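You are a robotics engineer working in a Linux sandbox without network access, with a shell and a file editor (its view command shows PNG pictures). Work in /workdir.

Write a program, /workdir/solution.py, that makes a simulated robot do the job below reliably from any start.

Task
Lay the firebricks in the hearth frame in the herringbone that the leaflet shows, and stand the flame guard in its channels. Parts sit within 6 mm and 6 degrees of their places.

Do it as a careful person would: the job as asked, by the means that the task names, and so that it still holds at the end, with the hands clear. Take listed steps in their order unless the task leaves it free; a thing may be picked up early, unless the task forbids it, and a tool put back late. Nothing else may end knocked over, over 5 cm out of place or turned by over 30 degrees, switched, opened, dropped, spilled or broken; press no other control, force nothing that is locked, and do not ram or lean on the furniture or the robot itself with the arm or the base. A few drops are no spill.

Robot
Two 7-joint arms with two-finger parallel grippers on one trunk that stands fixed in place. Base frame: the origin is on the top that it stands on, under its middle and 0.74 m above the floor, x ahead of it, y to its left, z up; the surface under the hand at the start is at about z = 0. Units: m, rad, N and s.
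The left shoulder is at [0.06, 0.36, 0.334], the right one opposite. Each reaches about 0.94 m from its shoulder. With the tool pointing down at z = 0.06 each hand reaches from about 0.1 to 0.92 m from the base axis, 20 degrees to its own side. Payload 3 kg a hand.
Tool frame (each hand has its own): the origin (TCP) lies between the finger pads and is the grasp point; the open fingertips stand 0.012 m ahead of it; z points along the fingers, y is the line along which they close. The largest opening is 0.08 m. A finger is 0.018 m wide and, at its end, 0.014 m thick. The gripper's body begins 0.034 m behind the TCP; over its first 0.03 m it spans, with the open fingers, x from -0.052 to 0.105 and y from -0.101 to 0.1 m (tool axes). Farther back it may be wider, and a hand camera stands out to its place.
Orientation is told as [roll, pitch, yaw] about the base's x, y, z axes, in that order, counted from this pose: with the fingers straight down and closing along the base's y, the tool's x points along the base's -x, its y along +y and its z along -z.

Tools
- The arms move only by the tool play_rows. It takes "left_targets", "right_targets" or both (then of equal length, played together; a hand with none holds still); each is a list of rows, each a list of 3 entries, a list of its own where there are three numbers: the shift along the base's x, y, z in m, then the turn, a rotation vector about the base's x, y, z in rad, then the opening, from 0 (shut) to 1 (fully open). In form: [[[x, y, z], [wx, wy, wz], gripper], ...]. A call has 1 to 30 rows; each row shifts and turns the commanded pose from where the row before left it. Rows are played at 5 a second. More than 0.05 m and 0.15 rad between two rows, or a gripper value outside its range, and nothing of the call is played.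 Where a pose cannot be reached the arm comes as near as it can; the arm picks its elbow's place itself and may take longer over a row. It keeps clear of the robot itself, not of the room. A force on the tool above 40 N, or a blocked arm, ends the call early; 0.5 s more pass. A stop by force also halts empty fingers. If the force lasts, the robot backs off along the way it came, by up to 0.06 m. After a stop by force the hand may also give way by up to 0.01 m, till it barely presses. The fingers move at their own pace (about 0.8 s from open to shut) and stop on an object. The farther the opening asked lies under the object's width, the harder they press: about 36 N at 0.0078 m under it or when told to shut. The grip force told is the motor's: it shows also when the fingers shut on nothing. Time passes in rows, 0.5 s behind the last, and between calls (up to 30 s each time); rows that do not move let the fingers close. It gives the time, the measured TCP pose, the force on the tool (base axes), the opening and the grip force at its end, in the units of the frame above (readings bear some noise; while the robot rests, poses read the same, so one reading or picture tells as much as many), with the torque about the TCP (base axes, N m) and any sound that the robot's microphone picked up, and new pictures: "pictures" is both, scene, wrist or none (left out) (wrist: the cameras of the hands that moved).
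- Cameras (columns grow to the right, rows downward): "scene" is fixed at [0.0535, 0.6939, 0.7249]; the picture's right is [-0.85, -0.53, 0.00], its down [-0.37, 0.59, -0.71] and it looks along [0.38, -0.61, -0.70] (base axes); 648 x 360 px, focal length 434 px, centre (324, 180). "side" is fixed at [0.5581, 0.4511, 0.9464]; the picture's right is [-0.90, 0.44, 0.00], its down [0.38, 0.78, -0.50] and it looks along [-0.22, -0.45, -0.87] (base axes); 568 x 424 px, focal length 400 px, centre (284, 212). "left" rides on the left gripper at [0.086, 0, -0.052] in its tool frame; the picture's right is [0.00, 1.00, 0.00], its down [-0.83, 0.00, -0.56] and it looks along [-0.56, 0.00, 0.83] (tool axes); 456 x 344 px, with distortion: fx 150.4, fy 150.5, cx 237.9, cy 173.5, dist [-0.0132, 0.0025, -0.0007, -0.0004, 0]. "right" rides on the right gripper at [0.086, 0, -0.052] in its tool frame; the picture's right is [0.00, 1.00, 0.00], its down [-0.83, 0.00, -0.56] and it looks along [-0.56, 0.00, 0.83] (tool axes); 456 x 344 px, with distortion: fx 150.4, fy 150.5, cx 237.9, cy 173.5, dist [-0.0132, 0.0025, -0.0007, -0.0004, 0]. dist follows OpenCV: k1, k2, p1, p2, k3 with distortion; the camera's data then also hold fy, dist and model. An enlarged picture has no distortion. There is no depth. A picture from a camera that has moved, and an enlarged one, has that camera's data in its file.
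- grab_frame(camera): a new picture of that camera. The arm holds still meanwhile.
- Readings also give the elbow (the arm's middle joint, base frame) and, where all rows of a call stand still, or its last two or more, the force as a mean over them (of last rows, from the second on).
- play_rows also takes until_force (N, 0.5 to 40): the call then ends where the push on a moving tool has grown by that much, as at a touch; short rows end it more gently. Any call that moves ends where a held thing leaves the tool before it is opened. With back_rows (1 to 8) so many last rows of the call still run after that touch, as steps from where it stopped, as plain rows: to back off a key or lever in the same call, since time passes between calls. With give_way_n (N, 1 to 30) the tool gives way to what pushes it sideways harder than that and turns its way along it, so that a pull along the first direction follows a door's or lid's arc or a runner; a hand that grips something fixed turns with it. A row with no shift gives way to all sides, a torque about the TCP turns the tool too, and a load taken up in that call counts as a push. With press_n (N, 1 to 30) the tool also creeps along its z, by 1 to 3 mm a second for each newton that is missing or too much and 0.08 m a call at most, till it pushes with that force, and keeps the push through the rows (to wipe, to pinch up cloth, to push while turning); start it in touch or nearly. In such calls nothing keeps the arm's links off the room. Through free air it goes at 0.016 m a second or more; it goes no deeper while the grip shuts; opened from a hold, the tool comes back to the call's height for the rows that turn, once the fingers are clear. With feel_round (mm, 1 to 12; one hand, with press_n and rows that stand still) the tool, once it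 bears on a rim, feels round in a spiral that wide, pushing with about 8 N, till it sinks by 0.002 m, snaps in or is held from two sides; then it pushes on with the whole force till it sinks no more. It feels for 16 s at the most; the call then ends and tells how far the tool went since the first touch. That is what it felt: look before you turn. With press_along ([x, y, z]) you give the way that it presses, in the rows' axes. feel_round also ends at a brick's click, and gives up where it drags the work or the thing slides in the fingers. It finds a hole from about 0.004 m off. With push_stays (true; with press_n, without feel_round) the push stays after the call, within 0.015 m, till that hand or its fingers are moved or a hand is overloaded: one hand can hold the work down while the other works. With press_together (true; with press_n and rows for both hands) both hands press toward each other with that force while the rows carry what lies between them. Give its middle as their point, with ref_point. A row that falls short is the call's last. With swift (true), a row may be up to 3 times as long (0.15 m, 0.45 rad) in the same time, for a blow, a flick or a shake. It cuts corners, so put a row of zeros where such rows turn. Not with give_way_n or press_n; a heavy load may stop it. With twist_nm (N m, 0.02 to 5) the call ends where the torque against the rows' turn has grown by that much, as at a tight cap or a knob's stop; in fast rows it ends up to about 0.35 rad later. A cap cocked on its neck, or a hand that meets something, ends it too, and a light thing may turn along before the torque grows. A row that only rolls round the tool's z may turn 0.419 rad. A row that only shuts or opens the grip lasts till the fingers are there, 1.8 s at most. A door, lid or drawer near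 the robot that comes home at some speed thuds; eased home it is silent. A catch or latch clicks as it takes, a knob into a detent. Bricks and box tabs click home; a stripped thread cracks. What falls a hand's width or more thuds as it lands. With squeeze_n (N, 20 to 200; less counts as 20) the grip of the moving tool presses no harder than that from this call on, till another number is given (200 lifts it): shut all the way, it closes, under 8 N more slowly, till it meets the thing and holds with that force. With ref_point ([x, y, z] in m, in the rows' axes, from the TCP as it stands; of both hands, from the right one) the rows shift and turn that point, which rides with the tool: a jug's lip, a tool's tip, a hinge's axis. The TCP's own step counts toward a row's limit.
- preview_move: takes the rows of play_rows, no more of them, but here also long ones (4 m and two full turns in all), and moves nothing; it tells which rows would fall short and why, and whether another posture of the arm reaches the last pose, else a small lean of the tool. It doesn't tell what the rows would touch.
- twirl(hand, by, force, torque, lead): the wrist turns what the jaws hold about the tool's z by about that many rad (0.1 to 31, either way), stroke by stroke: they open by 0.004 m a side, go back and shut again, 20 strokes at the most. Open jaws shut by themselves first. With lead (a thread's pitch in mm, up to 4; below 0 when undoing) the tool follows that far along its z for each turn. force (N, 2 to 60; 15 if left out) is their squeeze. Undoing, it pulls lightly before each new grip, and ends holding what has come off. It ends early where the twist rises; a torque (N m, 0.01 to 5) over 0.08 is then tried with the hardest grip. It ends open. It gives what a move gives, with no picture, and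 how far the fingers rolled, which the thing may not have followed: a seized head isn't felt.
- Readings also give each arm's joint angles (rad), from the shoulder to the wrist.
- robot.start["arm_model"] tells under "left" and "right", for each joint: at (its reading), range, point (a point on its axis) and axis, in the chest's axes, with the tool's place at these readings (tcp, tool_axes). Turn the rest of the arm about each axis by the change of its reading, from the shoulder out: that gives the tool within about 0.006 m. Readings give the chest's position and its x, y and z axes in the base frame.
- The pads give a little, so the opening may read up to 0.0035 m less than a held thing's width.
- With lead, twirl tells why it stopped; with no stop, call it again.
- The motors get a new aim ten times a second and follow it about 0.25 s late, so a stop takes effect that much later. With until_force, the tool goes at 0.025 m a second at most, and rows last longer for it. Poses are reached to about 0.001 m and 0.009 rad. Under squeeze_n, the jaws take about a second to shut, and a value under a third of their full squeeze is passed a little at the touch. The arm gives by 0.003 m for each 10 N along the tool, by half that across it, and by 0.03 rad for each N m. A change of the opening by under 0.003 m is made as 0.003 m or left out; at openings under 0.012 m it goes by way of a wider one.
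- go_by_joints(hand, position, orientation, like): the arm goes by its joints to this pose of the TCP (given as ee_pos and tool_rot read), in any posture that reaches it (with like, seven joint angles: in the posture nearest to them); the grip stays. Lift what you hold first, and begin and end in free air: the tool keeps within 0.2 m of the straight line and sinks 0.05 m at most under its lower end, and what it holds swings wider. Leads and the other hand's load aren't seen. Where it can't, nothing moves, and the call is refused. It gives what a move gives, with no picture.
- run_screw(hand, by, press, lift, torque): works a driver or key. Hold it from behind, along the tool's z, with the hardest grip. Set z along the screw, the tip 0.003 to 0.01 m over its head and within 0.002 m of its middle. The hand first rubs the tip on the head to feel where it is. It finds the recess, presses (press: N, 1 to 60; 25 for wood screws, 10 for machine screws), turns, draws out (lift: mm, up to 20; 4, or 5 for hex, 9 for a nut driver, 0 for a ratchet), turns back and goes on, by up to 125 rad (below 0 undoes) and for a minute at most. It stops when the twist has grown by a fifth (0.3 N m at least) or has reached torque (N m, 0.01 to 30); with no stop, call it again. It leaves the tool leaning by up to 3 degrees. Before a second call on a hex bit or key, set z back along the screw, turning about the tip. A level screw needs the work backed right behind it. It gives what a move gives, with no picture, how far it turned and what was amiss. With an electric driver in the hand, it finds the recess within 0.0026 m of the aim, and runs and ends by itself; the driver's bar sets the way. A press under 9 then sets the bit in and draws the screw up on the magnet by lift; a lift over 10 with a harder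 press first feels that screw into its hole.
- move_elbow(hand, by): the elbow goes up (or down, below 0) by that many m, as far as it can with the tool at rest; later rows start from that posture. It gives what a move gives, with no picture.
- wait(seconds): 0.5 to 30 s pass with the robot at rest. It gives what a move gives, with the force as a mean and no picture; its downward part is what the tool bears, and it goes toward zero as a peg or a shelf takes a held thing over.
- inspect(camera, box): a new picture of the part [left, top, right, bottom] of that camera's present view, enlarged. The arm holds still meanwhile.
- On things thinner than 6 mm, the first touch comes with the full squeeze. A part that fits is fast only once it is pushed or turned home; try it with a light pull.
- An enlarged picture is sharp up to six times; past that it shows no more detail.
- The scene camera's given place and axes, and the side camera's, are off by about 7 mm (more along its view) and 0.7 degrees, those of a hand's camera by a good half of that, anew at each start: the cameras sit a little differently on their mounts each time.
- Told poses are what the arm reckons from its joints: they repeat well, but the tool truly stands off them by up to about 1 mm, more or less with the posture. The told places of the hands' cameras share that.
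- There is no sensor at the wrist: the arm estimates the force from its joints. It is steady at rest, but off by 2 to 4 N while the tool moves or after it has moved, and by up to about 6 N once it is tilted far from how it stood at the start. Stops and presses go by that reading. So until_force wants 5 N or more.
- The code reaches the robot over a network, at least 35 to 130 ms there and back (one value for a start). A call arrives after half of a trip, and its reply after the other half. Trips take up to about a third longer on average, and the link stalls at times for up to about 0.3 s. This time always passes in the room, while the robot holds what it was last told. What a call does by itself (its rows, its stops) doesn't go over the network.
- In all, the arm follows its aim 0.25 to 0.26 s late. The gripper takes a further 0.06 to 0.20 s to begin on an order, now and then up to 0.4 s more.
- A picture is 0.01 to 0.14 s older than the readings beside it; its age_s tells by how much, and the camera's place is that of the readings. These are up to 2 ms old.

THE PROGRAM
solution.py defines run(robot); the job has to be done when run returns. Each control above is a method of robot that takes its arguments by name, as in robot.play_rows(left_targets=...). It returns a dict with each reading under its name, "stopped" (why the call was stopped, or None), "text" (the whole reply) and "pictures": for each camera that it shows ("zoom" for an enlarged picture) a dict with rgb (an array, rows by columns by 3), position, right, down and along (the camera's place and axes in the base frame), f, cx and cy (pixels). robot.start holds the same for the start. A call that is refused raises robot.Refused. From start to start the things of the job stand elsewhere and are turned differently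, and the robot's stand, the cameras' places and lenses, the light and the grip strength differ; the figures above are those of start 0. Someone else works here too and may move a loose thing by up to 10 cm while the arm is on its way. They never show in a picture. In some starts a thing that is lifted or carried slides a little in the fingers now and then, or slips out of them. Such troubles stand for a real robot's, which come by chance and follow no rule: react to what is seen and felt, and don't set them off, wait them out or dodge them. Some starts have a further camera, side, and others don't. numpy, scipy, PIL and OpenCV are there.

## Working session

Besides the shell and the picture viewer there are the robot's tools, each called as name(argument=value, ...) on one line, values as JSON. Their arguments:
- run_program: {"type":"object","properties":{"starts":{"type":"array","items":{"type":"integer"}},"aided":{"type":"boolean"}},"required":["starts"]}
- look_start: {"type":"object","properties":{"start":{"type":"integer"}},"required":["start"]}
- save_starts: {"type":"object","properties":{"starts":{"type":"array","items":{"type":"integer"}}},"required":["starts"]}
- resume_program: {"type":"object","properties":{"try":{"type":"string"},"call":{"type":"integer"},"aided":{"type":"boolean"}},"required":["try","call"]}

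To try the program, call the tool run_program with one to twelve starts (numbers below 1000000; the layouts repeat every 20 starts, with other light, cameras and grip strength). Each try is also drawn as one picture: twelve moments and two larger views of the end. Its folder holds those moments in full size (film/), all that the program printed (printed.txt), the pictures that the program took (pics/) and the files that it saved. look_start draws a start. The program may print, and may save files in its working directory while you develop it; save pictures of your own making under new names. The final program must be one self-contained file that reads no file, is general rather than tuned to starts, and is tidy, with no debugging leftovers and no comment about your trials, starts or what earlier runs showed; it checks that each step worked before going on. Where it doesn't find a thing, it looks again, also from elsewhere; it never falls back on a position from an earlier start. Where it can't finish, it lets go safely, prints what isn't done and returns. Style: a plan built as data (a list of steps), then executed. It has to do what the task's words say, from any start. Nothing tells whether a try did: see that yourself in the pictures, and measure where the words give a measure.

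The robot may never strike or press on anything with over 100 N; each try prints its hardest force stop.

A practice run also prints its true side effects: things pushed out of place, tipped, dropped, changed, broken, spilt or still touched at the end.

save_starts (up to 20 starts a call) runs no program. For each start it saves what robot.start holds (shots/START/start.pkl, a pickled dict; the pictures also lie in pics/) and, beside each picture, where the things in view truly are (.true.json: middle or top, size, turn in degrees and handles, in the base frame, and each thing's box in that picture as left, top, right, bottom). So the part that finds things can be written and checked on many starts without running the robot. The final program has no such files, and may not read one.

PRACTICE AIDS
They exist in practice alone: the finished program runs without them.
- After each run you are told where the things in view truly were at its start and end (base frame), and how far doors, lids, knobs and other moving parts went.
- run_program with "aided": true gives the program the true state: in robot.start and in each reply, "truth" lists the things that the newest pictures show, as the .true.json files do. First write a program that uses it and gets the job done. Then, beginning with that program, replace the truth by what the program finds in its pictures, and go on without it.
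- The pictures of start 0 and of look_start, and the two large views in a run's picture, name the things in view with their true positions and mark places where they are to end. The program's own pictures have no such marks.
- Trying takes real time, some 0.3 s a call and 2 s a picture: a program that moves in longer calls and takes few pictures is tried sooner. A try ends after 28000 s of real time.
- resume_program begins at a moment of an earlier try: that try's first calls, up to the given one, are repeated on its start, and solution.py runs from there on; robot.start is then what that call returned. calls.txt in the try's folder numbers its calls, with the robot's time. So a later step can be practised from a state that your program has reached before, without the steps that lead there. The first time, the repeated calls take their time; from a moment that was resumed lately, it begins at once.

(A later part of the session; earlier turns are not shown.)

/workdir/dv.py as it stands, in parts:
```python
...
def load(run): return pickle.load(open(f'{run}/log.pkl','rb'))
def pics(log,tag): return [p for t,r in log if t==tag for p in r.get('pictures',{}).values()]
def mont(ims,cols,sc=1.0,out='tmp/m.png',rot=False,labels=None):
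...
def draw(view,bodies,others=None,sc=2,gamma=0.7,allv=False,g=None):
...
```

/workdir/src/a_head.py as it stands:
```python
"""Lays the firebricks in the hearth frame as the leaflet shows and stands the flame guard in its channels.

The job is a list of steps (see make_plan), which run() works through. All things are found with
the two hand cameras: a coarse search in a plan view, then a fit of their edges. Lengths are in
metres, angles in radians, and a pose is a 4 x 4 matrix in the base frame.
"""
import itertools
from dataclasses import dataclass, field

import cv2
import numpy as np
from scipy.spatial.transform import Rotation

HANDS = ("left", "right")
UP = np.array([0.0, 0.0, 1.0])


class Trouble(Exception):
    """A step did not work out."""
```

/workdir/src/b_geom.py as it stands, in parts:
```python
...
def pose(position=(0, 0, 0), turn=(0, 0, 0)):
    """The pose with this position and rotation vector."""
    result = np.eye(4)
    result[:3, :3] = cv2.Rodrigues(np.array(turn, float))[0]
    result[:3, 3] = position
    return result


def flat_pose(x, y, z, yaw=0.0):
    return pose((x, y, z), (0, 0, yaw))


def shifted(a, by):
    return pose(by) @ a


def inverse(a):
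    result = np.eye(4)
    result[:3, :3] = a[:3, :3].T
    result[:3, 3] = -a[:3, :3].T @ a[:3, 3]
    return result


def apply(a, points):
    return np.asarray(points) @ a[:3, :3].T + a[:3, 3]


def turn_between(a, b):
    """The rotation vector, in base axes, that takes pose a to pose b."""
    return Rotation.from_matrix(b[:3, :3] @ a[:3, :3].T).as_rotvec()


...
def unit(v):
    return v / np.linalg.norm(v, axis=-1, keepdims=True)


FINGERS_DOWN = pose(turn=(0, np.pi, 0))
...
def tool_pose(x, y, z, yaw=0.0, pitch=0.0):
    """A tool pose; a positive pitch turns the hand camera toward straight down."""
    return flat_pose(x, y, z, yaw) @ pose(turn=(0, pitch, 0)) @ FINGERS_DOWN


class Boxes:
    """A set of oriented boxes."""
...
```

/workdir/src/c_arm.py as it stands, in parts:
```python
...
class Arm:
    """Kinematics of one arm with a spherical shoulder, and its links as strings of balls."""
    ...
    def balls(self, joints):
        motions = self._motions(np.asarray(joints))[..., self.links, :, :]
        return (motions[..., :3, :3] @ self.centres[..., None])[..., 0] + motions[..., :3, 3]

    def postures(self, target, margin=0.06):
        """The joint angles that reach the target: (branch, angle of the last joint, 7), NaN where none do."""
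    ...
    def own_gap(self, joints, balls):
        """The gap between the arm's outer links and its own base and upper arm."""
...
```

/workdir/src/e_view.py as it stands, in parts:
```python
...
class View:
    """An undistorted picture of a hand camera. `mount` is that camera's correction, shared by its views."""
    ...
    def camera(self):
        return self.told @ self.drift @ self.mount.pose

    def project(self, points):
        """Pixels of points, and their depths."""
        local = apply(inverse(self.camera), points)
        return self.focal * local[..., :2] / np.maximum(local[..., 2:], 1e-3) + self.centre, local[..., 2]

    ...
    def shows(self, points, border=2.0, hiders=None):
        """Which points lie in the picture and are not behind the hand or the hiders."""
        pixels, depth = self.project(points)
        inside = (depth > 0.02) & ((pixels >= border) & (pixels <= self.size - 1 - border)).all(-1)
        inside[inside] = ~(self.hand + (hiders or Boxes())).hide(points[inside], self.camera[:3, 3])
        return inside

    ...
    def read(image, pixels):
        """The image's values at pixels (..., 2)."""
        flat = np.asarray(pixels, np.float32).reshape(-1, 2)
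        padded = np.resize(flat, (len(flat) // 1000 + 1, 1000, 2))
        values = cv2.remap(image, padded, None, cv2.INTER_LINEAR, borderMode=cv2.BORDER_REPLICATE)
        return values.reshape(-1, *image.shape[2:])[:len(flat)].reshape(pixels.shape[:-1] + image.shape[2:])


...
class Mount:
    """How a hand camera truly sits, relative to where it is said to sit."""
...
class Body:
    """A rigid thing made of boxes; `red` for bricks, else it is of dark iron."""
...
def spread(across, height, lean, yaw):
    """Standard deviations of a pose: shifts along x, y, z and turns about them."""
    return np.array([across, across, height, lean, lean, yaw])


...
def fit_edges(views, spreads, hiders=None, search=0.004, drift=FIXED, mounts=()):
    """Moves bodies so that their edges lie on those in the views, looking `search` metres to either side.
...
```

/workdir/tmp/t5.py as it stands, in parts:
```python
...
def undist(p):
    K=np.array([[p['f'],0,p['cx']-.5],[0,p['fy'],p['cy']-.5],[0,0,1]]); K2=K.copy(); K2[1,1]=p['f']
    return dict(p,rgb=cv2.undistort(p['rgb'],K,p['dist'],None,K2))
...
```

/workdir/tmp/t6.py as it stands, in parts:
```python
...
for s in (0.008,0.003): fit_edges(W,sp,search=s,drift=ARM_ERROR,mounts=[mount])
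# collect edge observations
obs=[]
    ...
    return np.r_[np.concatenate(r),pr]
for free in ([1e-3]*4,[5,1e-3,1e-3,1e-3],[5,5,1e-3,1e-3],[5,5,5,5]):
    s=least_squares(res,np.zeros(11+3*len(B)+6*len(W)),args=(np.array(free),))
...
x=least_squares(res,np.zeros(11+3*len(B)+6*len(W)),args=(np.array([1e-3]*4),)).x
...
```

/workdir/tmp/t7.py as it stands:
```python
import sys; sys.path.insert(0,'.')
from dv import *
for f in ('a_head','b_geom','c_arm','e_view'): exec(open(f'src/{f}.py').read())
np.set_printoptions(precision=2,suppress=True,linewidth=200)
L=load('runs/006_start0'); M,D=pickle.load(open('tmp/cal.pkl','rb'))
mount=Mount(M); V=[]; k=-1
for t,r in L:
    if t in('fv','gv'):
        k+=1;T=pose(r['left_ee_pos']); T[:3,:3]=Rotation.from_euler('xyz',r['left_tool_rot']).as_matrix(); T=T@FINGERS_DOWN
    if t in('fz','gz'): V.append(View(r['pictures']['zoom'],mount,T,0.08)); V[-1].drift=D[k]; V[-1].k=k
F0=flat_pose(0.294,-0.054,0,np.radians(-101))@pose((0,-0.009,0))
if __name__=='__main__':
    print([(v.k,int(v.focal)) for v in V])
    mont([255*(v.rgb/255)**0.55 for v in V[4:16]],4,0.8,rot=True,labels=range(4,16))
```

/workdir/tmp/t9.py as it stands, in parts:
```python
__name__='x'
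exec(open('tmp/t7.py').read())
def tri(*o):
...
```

```bash
cd /workdir; cat > tmp/t10.py <<'E'
__name__='x'
exec(open('tmp/t7.py').read())
from scipy.optimize import least_squares
P0=dict(ax=125.6,ay=101.2,zf=4,zw=13,c=2,t=2,zt=16,ys=115.2,g=2.2,gt=4.2,wt=1.6,x0=97.8,x1=110.5,x2=113.4,zp=30,zk=26,px=128.8,py=121.5,wo=2.0)
names=list(P0)
def lines(p):
    globals().update({k:v for k,v in zip(names,p)}); S=[]
    for s in(-1,1):
        for d,z,kind in((0,zf,'in'),(0,zw,'in'),(c,zt,'any'),(c+t,zt,'any')):
            S.append(((s*(ax+d),-ay+3,z),(s*(ax+d),ay-3,z),60,kind,(-s,0,0))); S.append(((-ax+3,s*(ay+d),z),(ax-3,s*(ay+d),z),70,kind,(0,-s,0)))
        S.append(((s*x2,ys-gt,zp),(s*x2,ys+gt,zp),8,'any',0)); S.append(((s*x1,ys-gt+1,zp),(s*x1,ys+gt-1,zp),6,'any',0))
        S.append(((s*px,ay+6,4),(s*px,py-1,4),8,'in',(-s,0,0)))
        for u in(-1,1):
            S.append(((s*(x0+1),ys+u*gt,zp),(s*(x1-1),ys+u*gt,zp),10,'any',0)); S.append(((s*(x0+1),ys+u*(gt+wt),zp),(s*(x1-1),ys+u*(gt+wt),zp),10,'any',0))
            S.append(((s*x0,ys+u*g,10),(s*x0,ys+u*g,zk-2),12,'in',(-s,0,0))); S.append(((s*x0,ys+u*(g+wo),10),(s*x0,ys+u*(g+wo),zk-2),12,'in',(-s,0,0)))
            S.append(((s*x0,ys+u*(g+.2*(gt-g)),zk+.2*(zp-zk)),(s*x0,ys+u*(g+.8*(gt-g)),zk+.8*(zp-zk)),5,'in',(-s,0,0)))
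    S.append(((-90,py,4),(90,py,4),40,'any',0))
    Pn=[];A=[];N=[]
    for a,b,n,kind,nn in S:
        a,b=np.array(a,float),np.array(b,float); Pn.append(a+np.linspace(0,1,n)[:,None]*(b-a)); A+=[unit(b-a)]*n; N+=[nn if kind=='in' else (0,0,1)]*n
    return np.concatenate(Pn)*1e-3,np.array(A),np.array(N,float)
VV=V[:26]; x=np.r_[list(P0.values()),np.zeros(4+6*7)]; n=len(names)
def cam(v,x): d=x[n+4+6*v.k:][:6]; return v.camera@pose(d[:3]*1e-3,d[3:]*1e-3)
def FP(x): return shifted(F0,x[n:n+3]*1e-3)@pose(turn=(0,0,x[n+3]*1e-3))
def proj(v,x,P): q=apply(inverse(cam(v,x)),P); return v.focal*q[:,:2]/q[:,2:]+v.centre
for reach in(5,4,3,2,2):
    Pl,A,N=lines(x[:n]); F=FP(x); Pw=apply(F,Pl); obs=[]
    for v in VV:
        px_=proj(v,x,Pw); nn=unit(proj(v,x,Pw+1e-4*A@F[:3,:3].T)-px_)[:,::-1]*(1,-1)
        ok=v.shows(Pw,8)&(((v.camera[:3,3]-Pw)*(N@F[:3,:3].T)).sum(1)>0.01)
        if not ok.any(): continue
        off=np.arange(-reach-1,reach+1.01,.25); pr=v.read(np.sqrt(v.grey),px_[ok][:,None]+off[:,None]*nn[ok][:,None]); gr=np.abs(np.gradient(pr,.25,axis=1))
        gr=cv2.GaussianBlur(gr,(0,1),2); b=(gr*np.exp(-.5*(off/reach)**2)).argmax(1); good=(gr.max(1)>0.12)&(np.abs(off[b])<reach)
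        idx=np.flatnonzero(ok)[good]; obs.append((v,idx,px_[idx]+off[b][good,None]*nn[idx],nn[idx]))
    def res(x):
        Pw=apply(FP(x),lines(x[:n])[0]); r=[((proj(v,x,Pw[i])-u)*nn).sum(1)/0.7 for v,i,u,nn in obs]
        r=np.concatenate(r); r=np.sign(r)*np.sqrt(np.log1p(r**2))
        sig=np.ones(n)*2; sig[names.index('zf')]=0.01
        return np.r_[r,(x[:n]-list(P0.values()))/sig,x[n:n+4]/[2,2,0.01,10],x[n+4:]/np.tile([.3,.3,.3,1,1,1],7)]
    s=least_squares(res,x,max_nfev=12); x=s.x
    print({k:round(float(v),2) for k,v in zip(names,x)},x[n:n+4],round(s.cost),len(s.fun))
print(x[n+4:].reshape(-1,6))
ims=[]
for i in (4,5,8,13,6,11):
    v=V[i]; im=cv2.resize((255*(v.rgb/255)**.5).astype(np.uint8),None,fx=2,fy=2,interpolation=cv2.INTER_CUBIC)
    U=proj(v,x,apply(FP(x),lines(x[:n])[0]))
    for u in U:
        if np.abs(u).max()<2000: cv2.circle(im,tuple(np.round(((u+.5)*2-.5)*8).astype(int).tolist()),8,(255,0,0),-1,cv2.LINE_AA,3)
    c0={4:(220,200),5:(190,200),8:(250,160),13:(220,180),6:(270,140),11:(150,130)}[i]
    ims.append(im[2*c0[1]-200:2*c0[1]+200,max(0,2*c0[0]-250):2*c0[0]+250])
mont(ims,3)
E
time python tmp/t10.py
```

```text
{'ax': 125.87, 'ay': 100.85, 'zf': 4.0, 'zw': 12.92, 'c': 1.98, 't': 2.03, 'zt': 16.0, 'ys': 114.88, 'g': 2.04, 'gt': 3.96, 'wt': 1.59, 'x0': 97.92, 'x1': 110.63, 'x2': 113.76, 'zp': 30.09, 'zk': 26.12, 'px': 129.27, 'py': 122.43, 'wo': 1.73} [ 0.04 -0.24 -0.    2.75] 1357 3076
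{'ax': 125.87, 'ay': 100.83, 'zf': 4.01, 'zw': 12.92, 'c': 1.99, 't': 2.03, 'zt': 15.99, 'ys': 114.86, 'g': 2.02, 'gt': 3.94, 'wt': 1.61, 'x0': 98.04, 'x1': 110.69, 'x2': 113.81, 'zp': 30.07, 'zk': 26.05, 'px': 129.33, 'py': 122.53, 'wo': 1.88} [ 0.01 -0.15 -0.    3.01] 751 3251
{'ax': 125.88, 'ay': 100.83, 'zf': 4.01, 'zw': 12.93, 'c': 1.99, 't': 2.04, 'zt': 16.0, 'ys': 114.87, 'g': 2.02, 'gt': 3.93, 'wt': 1.61, 'x0': 98.07, 'x1': 110.73, 'x2': 113.84, 'zp': 30.06, 'zk': 26.06, 'px': 129.38, 'py': 122.54, 'wo': 1.91} [-0.03 -0.14 -0.    3.19] 520 3172
{'ax': 125.88, 'ay': 100.83, 'zf': 4.01, 'zw': 12.93, 'c': 1.98, 't': 2.04, 'zt': 16.01, 'ys': 114.87, 'g': 2.02, 'gt': 3.93, 'wt': 1.61, 'x0': 98.09, 'x1': 110.76, 'x2': 113.83, 'zp': 30.05, 'zk': 26.05, 'px': 129.37, 'py': 122.54, 'wo': 1.92} [-0.03 -0.13 -0.    3.18] 350 3154
{'ax': 125.87, 'ay': 100.83, 'zf': 4.01, 'zw': 12.93, 'c': 1.98, 't': 2.04, 'zt': 16.01, 'ys': 114.87, 'g': 2.02, 'gt': 3.93, 'wt': 1.61, 'x0': 98.09, 'x1': 110.75, 'x2': 113.84, 'zp': 30.05, 'zk': 26.08, 'px': 129.38, 'py': 122.53, 'wo': 1.93} [-0.02 -0.13 -0.    3.19] 347 3156
[[-0.16  0.43  0.15 -0.03 -0.66  1.56]
 [ 0.04  0.19  0.14 -0.63 -0.57  1.8 ]
 [-0.47 -0.66 -0.61 -3.34  2.78 -0.  ]
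 [-0.01 -0.21  0.14 -0.88 -1.05  2.19]
 [-0.24  0.34 -0.2  -0.62  0.46  1.58]
 [ 0.38  0.1  -0.13 -3.15  0.63 -6.49]
 [-0.14 -0.16  0.04 -0.93 -0.45 -1.02]]
real	0m7.637s
user	0m13.957s
sys	0m0.108s
```

View /workdir/tmp/m.png

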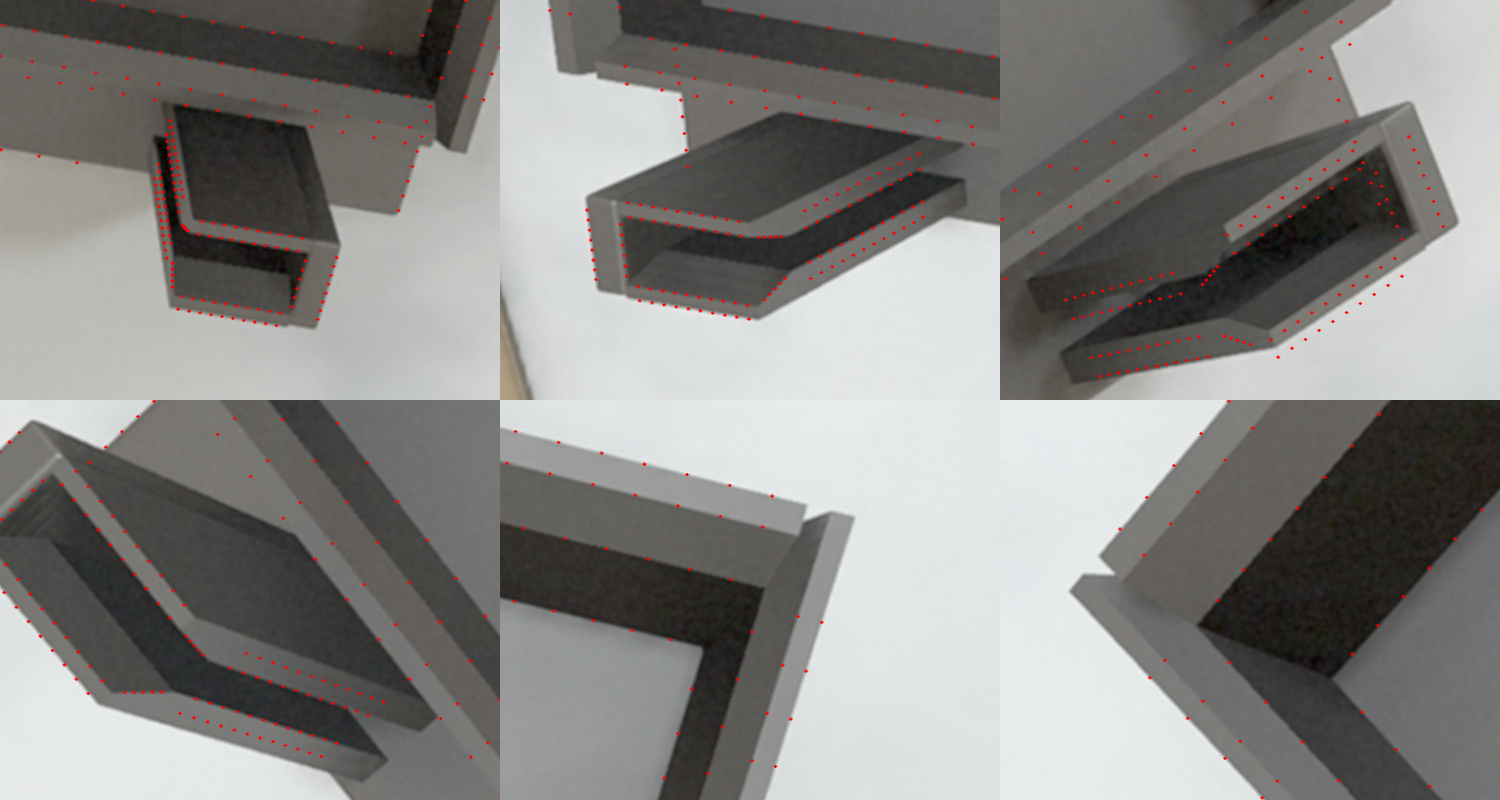

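```bash
cd /workdir; cat > tmp/t11.py <<'E'
src=open('tmp/t6.py').read().split('for free in')[0]
a,b=src.split('# collect edge observations')
exec(a)
rgb0=[w.rgb.copy() for w in W]
raw=[undist(r['pictures']['left'])['rgb'].astype(np.float32) for t,r in L if t in('fv','gv')]
for gam in (1,1.5,2.2,3):
    for w,i in zip(W,raw): w.rgb=cv2.GaussianBlur(255*(i/255)**gam,(0,0),0.7)
    exec(b.replace('s>0.3','s>0.15'))
    s=least_squares(res,np.zeros(11+3*len(B)+6*len(W)),args=(np.array([1e-3]*4),))
    print(gam,round(s.cost),len(s.fun),s.x[:6],'bias',s.x[-1].round(2))
E
python tmp/t11.py
```

```text
1 204 1113 [-0.44 -1.88  7.2  -0.13  0.43 -0.46] bias -0.58Traceback (most recent call last):
  File "/workdir/tmp/t11.py", line 8, in <module>
    exec(b.replace('s>0.3','s>0.15'))
         ^^^^^^^^^
AttributeError: 'Body' object has no attribute 'replace'
```

```bash
cd /workdir; sed -i 's/^a,b=src/aa,bbb=src/; s/^exec(a)/exec(aa)/; s/exec(b.replace/exec(bbb.replace/' tmp/t11.py; python tmp/t11.py
```

```text
1 204 1113 [-0.44 -1.88  7.2  -0.13  0.43 -0.46] bias -0.58
1.5 210 1100 [-0.41 -1.9   7.16 -0.14  0.43 -0.46] bias -0.54
2.2 217 1084 [-0.38 -1.9   7.17 -0.15  0.42 -0.44] bias -0.51
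3 251 1054 [-0.32 -1.87  7.14 -0.15  0.42 -0.45] bias -0.49
```

```bash
cd /workdir; cat > tmp/t12.py <<'E'
__name__='x'
exec(open('tmp/t7.py').read())
TR=pickle.load(open('truth20.pkl','rb'))[0]
B=[Body(Boxes([np.eye(4)],[np.array(t['size'])/2]),flat_pose(*t['centre'],np.radians(t['yaw']))) for t in TR if t['name'].endswith('firebrick') and t['tilt']==0]
Z=V[28:32]
sp={b:spread(0.001,0.0002,0.002,0.01) for b in B}
fit_edges(Z,sp,search=0.002,drift=ARM_ERROR)
for b in B: print(b.position*1000,b.match,b.seen)
mont([draw(v,B,g=globals(),sc=1.5) for v in Z],2)
E
python tmp/t12.py
```

```text
[ 441.42 -397.48   18.84] 0.8243243243243243 148
[ 329. -293.   19.] 0.0 0
[ 445.93 -284.63   18.96] 0.813953488372093 172
[ 226. -442.   19.] 0.0 0
[ 224. -290.   19.] 0.0 0
[320. 371.  19.] 0.0 0
[497. 264.  19.] 0.0 0
[232. 217.  19.] 0.0 0
[368. 250.  19.] 0.0 0
[437. 373.  19.] 0.0 0
[236. 320.  19.] 0.0 0
```

View /workdir/tmp/m.png

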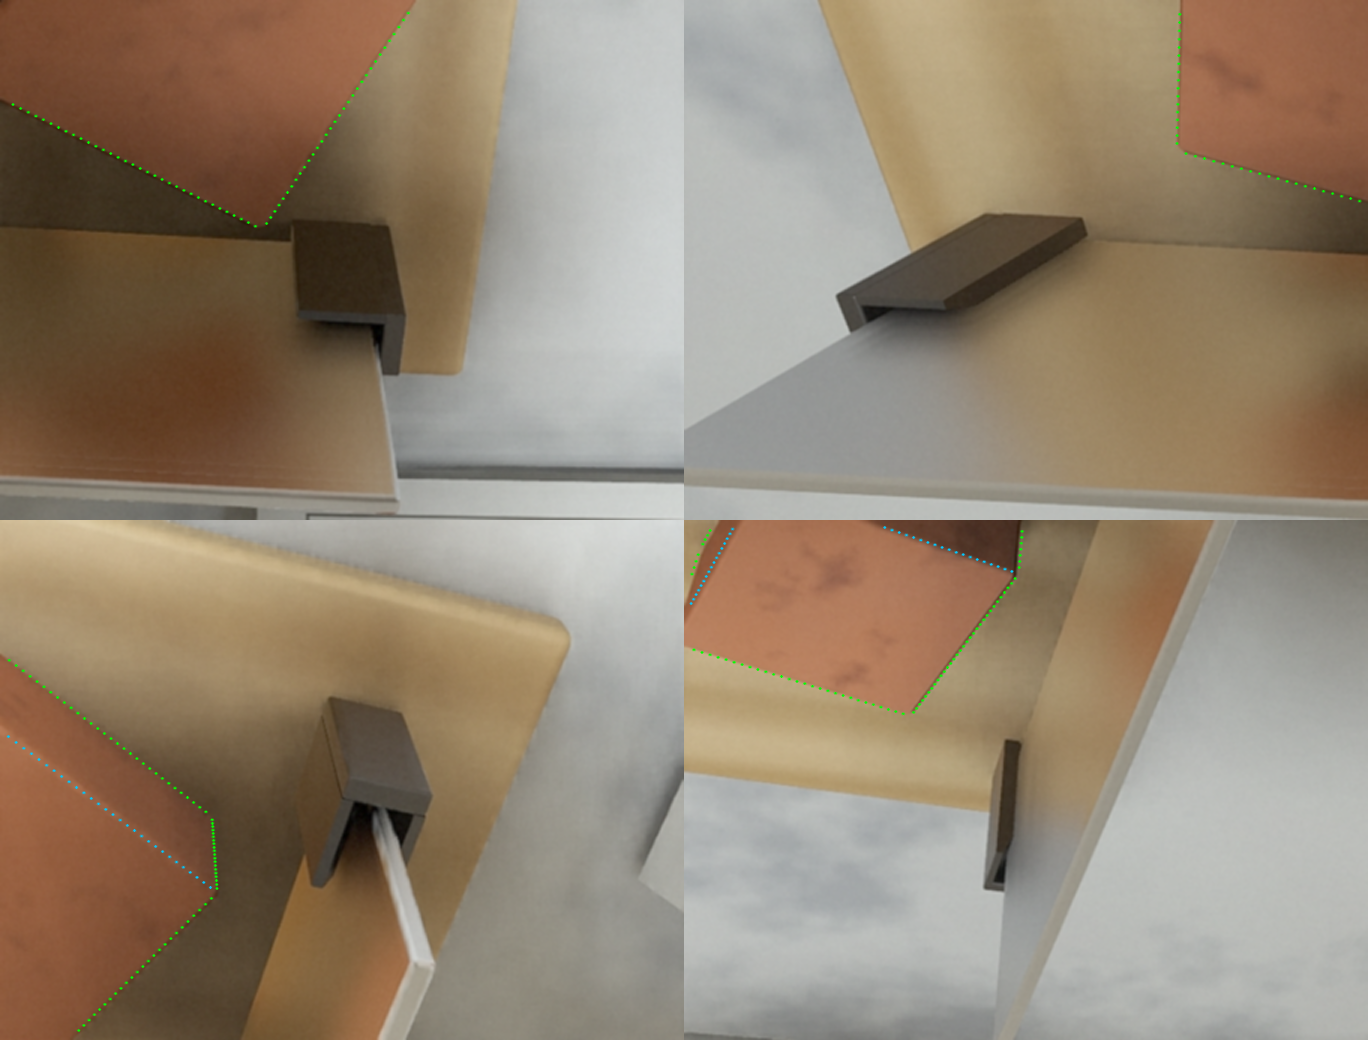

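```bash
cd /workdir; df -h . | tail -1; ls runs/004_start1 runs/004_start1/pics | head -30; head -5 runs/004_start1/calls.txt; cat > tmp/t13.py <<'E'
import sys; sys.path.insert(0,'.')
from dv import *
ims=[]
for s in (1,4,7):
    L=load(f'runs/004_start{s}'); ims+= [pics(L,'lf')[0]['rgb'],pics(L,'lfz')[0]['rgb'],pics(L,'lfz2')[0]['rgb']]
mont(ims,3,1,rot=True)
mont([pickle.load(open(f'shots/{s}/start.pkl','rb'))['pictures']['scene']['rgb'] for s in range(20)],5,0.46,out='tmp/m2.png',labels=range(20))
E
python tmp/t13.py
```

```text
/dev/vda        252G  1.6G   80G   2% /
runs/004_start1:
calls.txt
film
film.png
log.pkl
pics
printed.txt
solution.py

runs/004_start1/pics:
000_left.json
000_left.png
000_right.json
000_right.png
000_scene.json
000_scene.png
000_side.json
000_side.png
001_right.json
001_right.png
002_zoom.json
002_zoom.png
003_left.json
003_left.png
004_zoom.json
004_zoom.png
005_left.json
005_left.png
007_zoom.json
007_zoom.png
1 1.6 s play_rows
2 1.6 s inspect
3 3.2 s play_rows
4 3.3 s inspect
5 6.0 s play_rows
```

View /workdir/tmp/m.png

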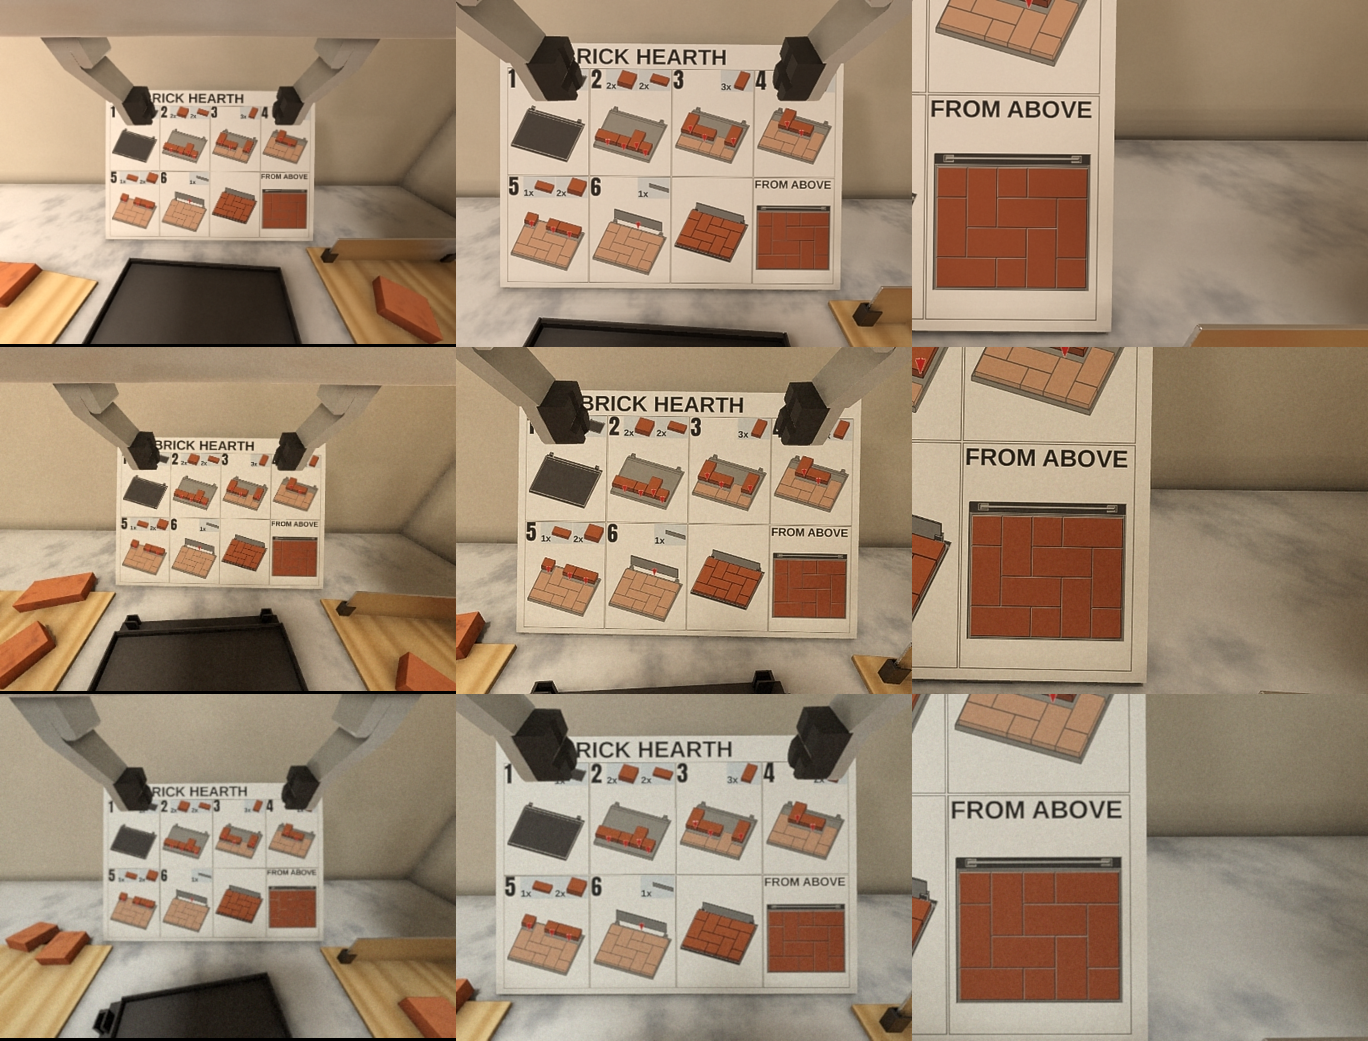

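View /workdir/tmp/m2.png

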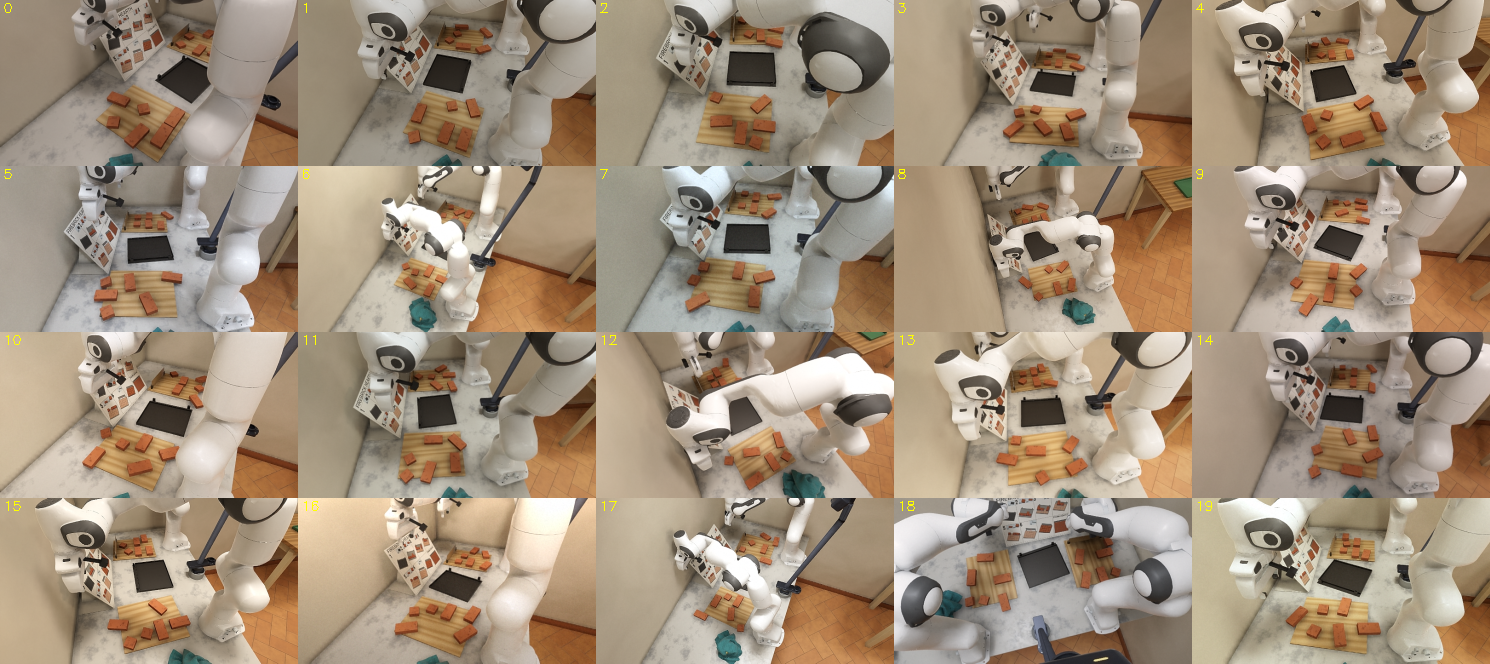

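```bash
cd /workdir; cat > tmp/t14.py <<'E'
import sys; sys.path.insert(0,'.')
from dv import *
for f in ('a_head','b_geom','c_arm','e_view'): exec(open(f'src/{f}.py').read())
np.set_printoptions(precision=3,suppress=True,linewidth=200)
TR=pickle.load(open('truth20.pkl','rb'))
def undist(p):
    if 'dist' not in p: return p
    K=np.array([[p['f'],0,p['cx']-.5],[0,p['fy'],p['cy']-.5],[0,0,1]]); K2=K.copy(); K2[1,1]=p['f']
    return dict(p,rgb=cv2.undistort(p['rgb'],K,p['dist'],None,K2))
pick={1:dict(sheet=[(502,45),(840,42),(842,289),(500,288)],red=[(937,168),(1087,170),(1087,289),(935,288)]),
4:dict(sheet=[(520,390),(861,396),(855,638),(516,633)],red=[(972,516),(1120,519),(1121,638),(969,635)]),
7:dict(sheet=[(496,737),(855,735),(853,993),(497,994)],red=[(958,870),(1120,872),(1120,1001),(959,999)])}
for row,s in enumerate((1,4,7)):
    L=load(f'runs/004_start{s}'); t=[t for t in TR[s] if 'leaflet' in t['name']][0]
    LP=flat_pose(t['centre'][0],t['centre'][1],0,np.radians(t['yaw']+90))
    def rays(tag,pts,col):
        v=View(pics(L,tag)[0],Mount(),np.eye(4),0.08); pts=np.array(pts,float)-(col*456,row*347); pts=v.size-1-pts; return v,v.rays(pts)
    v,r=rays('lfz',pick[s]['sheet'],1); c=v.camera[:3,3]
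    from scipy.optimize import least_squares
    def model(x):
        A=flat_pose(x[0],x[1],x[2],x[3])@pose(turn=(0,x[4],0)); return A,apply(A,[(0,.21,x[5]),(0,-.21,x[5]),(0,-.21,0),(0,.21,0)])
    x=least_squares(lambda x:np.r_[(unit(model(x)[1]-c)-unit(r)).ravel()*300,(x[2]-0.002)*300],[.55,0,0,0,.4,.29]).x
    print(s,t['centre'],t['yaw'],'fit',x,'local',apply(inverse(LP),x[:3]))
    A=model(x)[0]; v,r=rays('lfz2',pick[s]['red'],2); n=A[:3,0]; P=c+r*((A[:3,3]-c)@n/(r@n))[:,None]; print(apply(inverse(A),P)[:,1:].ravel())
ims=[]
X,Y=np.meshgrid(np.arange(0.95,0.0,-0.004),np.arange(0.3,-1.0,-0.004),indexing='ij')
for s in range(1,11):
    L=load(f'runs/004_start{s}'); v=View(undist(pics(L,'rb')[0]),Mount(),np.eye(4),0.08); v2=View(undist(pics(L,'lf')[0]),Mount(),np.eye(4),0.08)
    P=np.dstack([X,Y,0*X]); im=np.zeros(X.shape+(3,))
    for w in (v2,v):
        u,d=w.project(P); ok=(d>0)&(u>0).all(-1)&(u<w.size).all(-1)&((X<0.55)|(w is v2)); im[ok]=w.read(w.rgb,u)[ok]
    im=np.ascontiguousarray(im*1.2)
    for y in (-0.6,-0.7,-0.8,-0.9): im[::6,int((0.3-y)/0.004)]=(255,0,0)
    for x in (0.7,0.8,0.9): im[int((0.95-x)/0.004),::6]=(255,0,0)
    ims.append(im)
    g={t['name']:t for t in TR[s]}; print(s,g['firebrick hearth leaflet']['centre'],g['flame guard']['centre'],g['hearth frame']['centre'],min(t['centre'][1] for t in TR[s]))
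mont(ims,4,1,labels=range(1,11))
E
python tmp/t14.py
```

```text
1 [0.647, -0.048, 0.133] -90.0 fit [ 0.548 -0.046  0.006  0.01   0.541  0.304] local [-0.099  0.002  0.006]
[-0.107  0.094 -0.195  0.093 -0.195  0.024 -0.106  0.024]
4 [0.645, -0.066, 0.133] -91.0 fit [ 0.551 -0.064  0.004 -0.013  0.52   0.3  ] local [-0.094  0.     0.004]
[-0.108  0.096 -0.194  0.096 -0.196  0.026 -0.108  0.027]Traceback (most recent call last):
  File "/workdir/tmp/t14.py", line 14, in <module>
    L=load(f'runs/004_start{s}'); t=[t for t in TR[s] if 'leaflet' in t['name']][0]
                                    ~~~~~~~~~~~~~~~~~~~~~~~~~~~~~~~~~~~~~~~~~~~~^^^
IndexError: list index out of range
```

```bash
cd /workdir; sed -i "s/enumerate((1,4,7))/enumerate((1,4))/; s/g={t\['name'\]:t for t in TR\[s\]}; print.*/g={t['name']:t['centre'][:2] for t in TR[s]}; print(s,g.get('firebrick hearth leaflet'),g.get('flame guard'),g.get('hearth frame'),min(t['centre'][1] for t in TR[s]))/" tmp/t14.py; python tmp/t14.py | tail -10
```

```text
1 [0.647, -0.048] [0.51, -0.365] [0.388, -0.033] -0.5
2 [0.652, -0.097] [0.484, -0.391] [0.34, -0.091] -0.476
3 [0.646, -0.041] [0.51, -0.365] [0.355, -0.08] -0.503
4 [0.645, -0.066] [0.493, -0.384] [0.378, -0.042] -0.502
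5 [0.641, -0.05] [0.51, -0.365] [0.339, -0.052] -0.448
6 [0.641, -0.1] [0.494, -0.458] [0.338, -0.093] -0.527
7 None [0.507, -0.375] [0.342, -0.042] -0.473
8 [0.641, -0.05] [0.493, -0.354] [0.35, -0.06] -0.464
9 [0.641, 0.05] [0.51, -0.265] [0.349, 0.064] -0.391
10 [0.641, -0.05] [0.51, -0.365] [0.327, -0.034] -0.501
```

View /workdir/tmp/m.png

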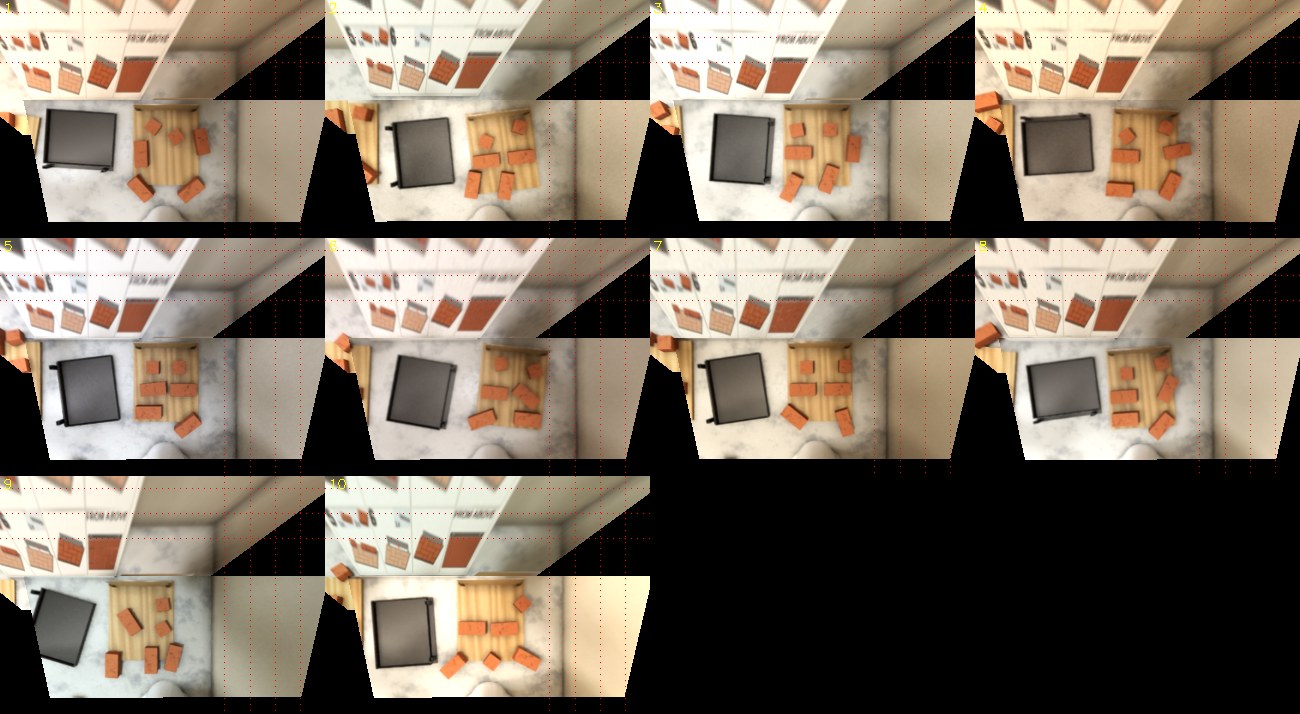

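```bash
cd /workdir; cat > tmp/probe1.py <<'E'

import pickle
def P(*a): print(*a,file=open('out.txt','a'))
def run(robot):
    np.set_printoptions(precision=3,suppress=True,linewidth=200)
    st=dict(robot.start); h='right'
    chest=pose(st['chest position']); arm=Arm(st['arm_model'][h],chest)
    def now():
        T=pose(st[h+'_ee_pos']); T[:3,:3]=Rotation.from_euler('xyz',st[h+'_tool_rot']).as_matrix(); return T@FINGERS_DOWN
    def rep(tag,r):
        st.update(r); P(tag,r['clock'],np.array(r[h+'_ee_pos']),np.array(r[h+'_tool_rot']),np.array(r[h+'_joint angles']),np.array(r[h+'_elbow']),r[h+'_opening'],r[h+'_wrist_force'],r['stopped'])
    def go(T,g,tag,step=0.03,**k):
        a=now(); d=T[:3,3]-a[:3,3]; w=turn_between(a,T); n=int(max(np.linalg.norm(d)/step,np.linalg.norm(w)/0.14))+1
        rep(tag,robot.play_rows(right_targets=[[list(d/n),list(w/n),g]]*n,**k))
    def best(T):
        q=arm.postures(T).reshape(-1,7); q=q[~np.isnan(q).any(1)]
        if not len(q): return None,-1
        b=arm.balls(q); g=arm.own_gap(q,b); wall=(b[...,1]-arm.radii).min(1)+0.65
        s=np.minimum(np.minimum(g,wall),0.05)-0.003*np.abs(q[:,2])-0.002*np.abs(q[:,4]); k=s.argmax(); return q[k],g[k]
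    def joints(T,q,tag):
        e=Rotation.from_matrix((T@inverse(FINGERS_DOWN))[:3,:3]).as_euler('xyz')
        P('want',q)
        try: r=robot.go_by_joints(hand=h,position=T[:3,3].tolist(),orientation=e.tolist(),like=q.tolist()); rep(tag,r); P(r['text'][:300])
        except robot.Refused as e: P('refused',e)
    go(tool_pose(0.45,-0.3,0.3),0.8,'back')
    go(tool_pose(0.38,-0.3,0.2),0.8,'back')
    x,y,yaw=0.224,-0.29,np.radians(-18)
    opts=[]
    for flip in(0,np.pi):
        G=tool_pose(x,y,0.034,yaw+flip); q,g=best(G); P(flip,q,g); opts.append((g,flip))
    flip=max(opts)[1]; G=tool_pose(x,y,0.034,yaw+flip); H=shifted(G,(0,0,0.10)); q,g=best(H); P('hover gap',g)
    joints(H,q,'gbj')
    rep('still',robot.play_rows(right_targets=[[[0,0,0],[0,0,0],0.8]]*10))
    go(shifted(G,(0,0,0.035)),0.8,'down1')
    go(G,0.8,'down2',until_force=12,pictures='wrist')
    go(G,0.8,'fix')
    go(G,0.0,'close')
    go(shifted(G,(0,0,0.045)),0.0,'lift',pictures='wrist')
    robot.inspect(camera=h,box=[120,100,360,281])
    a=now(); F=tool_pose(0.294,-0.054,0.08,yaw+flip)
    for t in np.linspace(0,1,5)[1:]:
        go(shifted(a,t*(F[:3,3]-a[:3,3])),0.0,'carry')
    for t in (0.5,1.0): go(tool_pose(0.294,-0.054,0.08,yaw+flip+t*0.5),0.0,'turn')
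    F=tool_pose(0.294,-0.054,0.038,yaw+flip+0.5)
    go(F,0.0,'lower',until_force=12); go(F,0.0,'fix'); go(F,0.0,'fix'); P('target',F[:3,3],yaw+flip+0.5)
    go(F,0.72,'open'); go(shifted(F,(0,0,0.035)),0.72,'up',pictures='wrist')
    P([t for t in st['truth'] if abs(t['centre'][1]+0.054)<0.03])
    go(shifted(F,(0,0,0.14)),0.72,'up')
    T=tool_pose(0.38,-0.3,0.2); joints(T,best(T)[0],'gbj2')
E
cat src/a_head.py src/b_geom.py src/c_arm.py tmp/probe1.py > solution.py
```

```text
(no output)
```

run_program(starts=[0], aided=true)

```text
start 0: the program ran to its end; ended at 31 s after 23 calls; force stops 0; side effects: none; picture: runs/008_start0/film.png
truly, at the start (base frame, m): hearth frame middle [0.294, -0.054, 0.015], turned -101.0 degrees; long firebrick middle [0.346, -0.499, 0.018], turned 86.0 degrees; square firebrick middle [0.442, -0.398, 0.019], turned 72.0 degrees; long firebrick middle [0.329, -0.293, 0.019], turned -93.0 degrees; square firebrick middle [0.447, -0.285, 0.019], turned -30.0 degrees; long firebrick middle [0.226, -0.442, 0.019], turned 28.0 degrees; long firebrick middle [0.224, -0.29, 0.019], turned -18.0 degrees; long firebrick middle [0.32, 0.371, 0.019], turned 82.0 degrees; long firebrick middle [0.497, 0.264, 0.019], turned -173.0 degrees; long firebrick middle [0.232, 0.217, 0.019], turned -93.0 degrees; square firebrick middle [0.368, 0.25, 0.019], turned -135.0 degrees; square firebrick middle [0.437, 0.373, 0.019], turned -152.0 degrees; long firebrick middle [0.236, 0.32, 0.019], turned -91.0 degrees; flame guard middle [0.49, -0.368, 0.038], turned -93.0 degrees; firebrick hearth leaflet middle [0.646, -0.067, 0.133], turned -91.0 degrees; parts board middle [0.351, 0.277, 0.004], turned -93.0 degrees
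truly, at the end (base frame, m): hearth frame middle [0.294, -0.054, 0.015], turned -101.0 degrees; long firebrick middle [0.346, -0.499, 0.018], turned 86.0 degrees; square firebrick middle [0.442, -0.398, 0.019], turned 72.0 degrees; long firebrick middle [0.329, -0.293, 0.019], turned -93.0 degrees; square firebrick middle [0.447, -0.285, 0.019], turned -30.0 degrees; long firebrick middle [0.226, -0.442, 0.019], turned 28.0 degrees; long firebrick middle [0.224, -0.29, 0.019], turned -18.0 degrees; long firebrick middle [0.32, 0.371, 0.019], turned 82.0 degrees; long firebrick middle [0.497, 0.264, 0.019], turned -173.0 degrees; long firebrick middle [0.232, 0.217, 0.019], turned -93.0 degrees; square firebrick middle [0.368, 0.25, 0.019], turned -135.0 degrees; square firebrick middle [0.437, 0.373, 0.019], turned -152.0 degrees; long firebrick middle [0.236, 0.32, 0.019], turned -91.0 degrees; flame guard middle [0.49, -0.368, 0.038], turned -93.0 degrees; parts board middle [0.356, -0.361, 0.017], turned -93.0 degrees; firebrick hearth leaflet middle [0.646, -0.067, 0.133], turned -91.0 degrees
```

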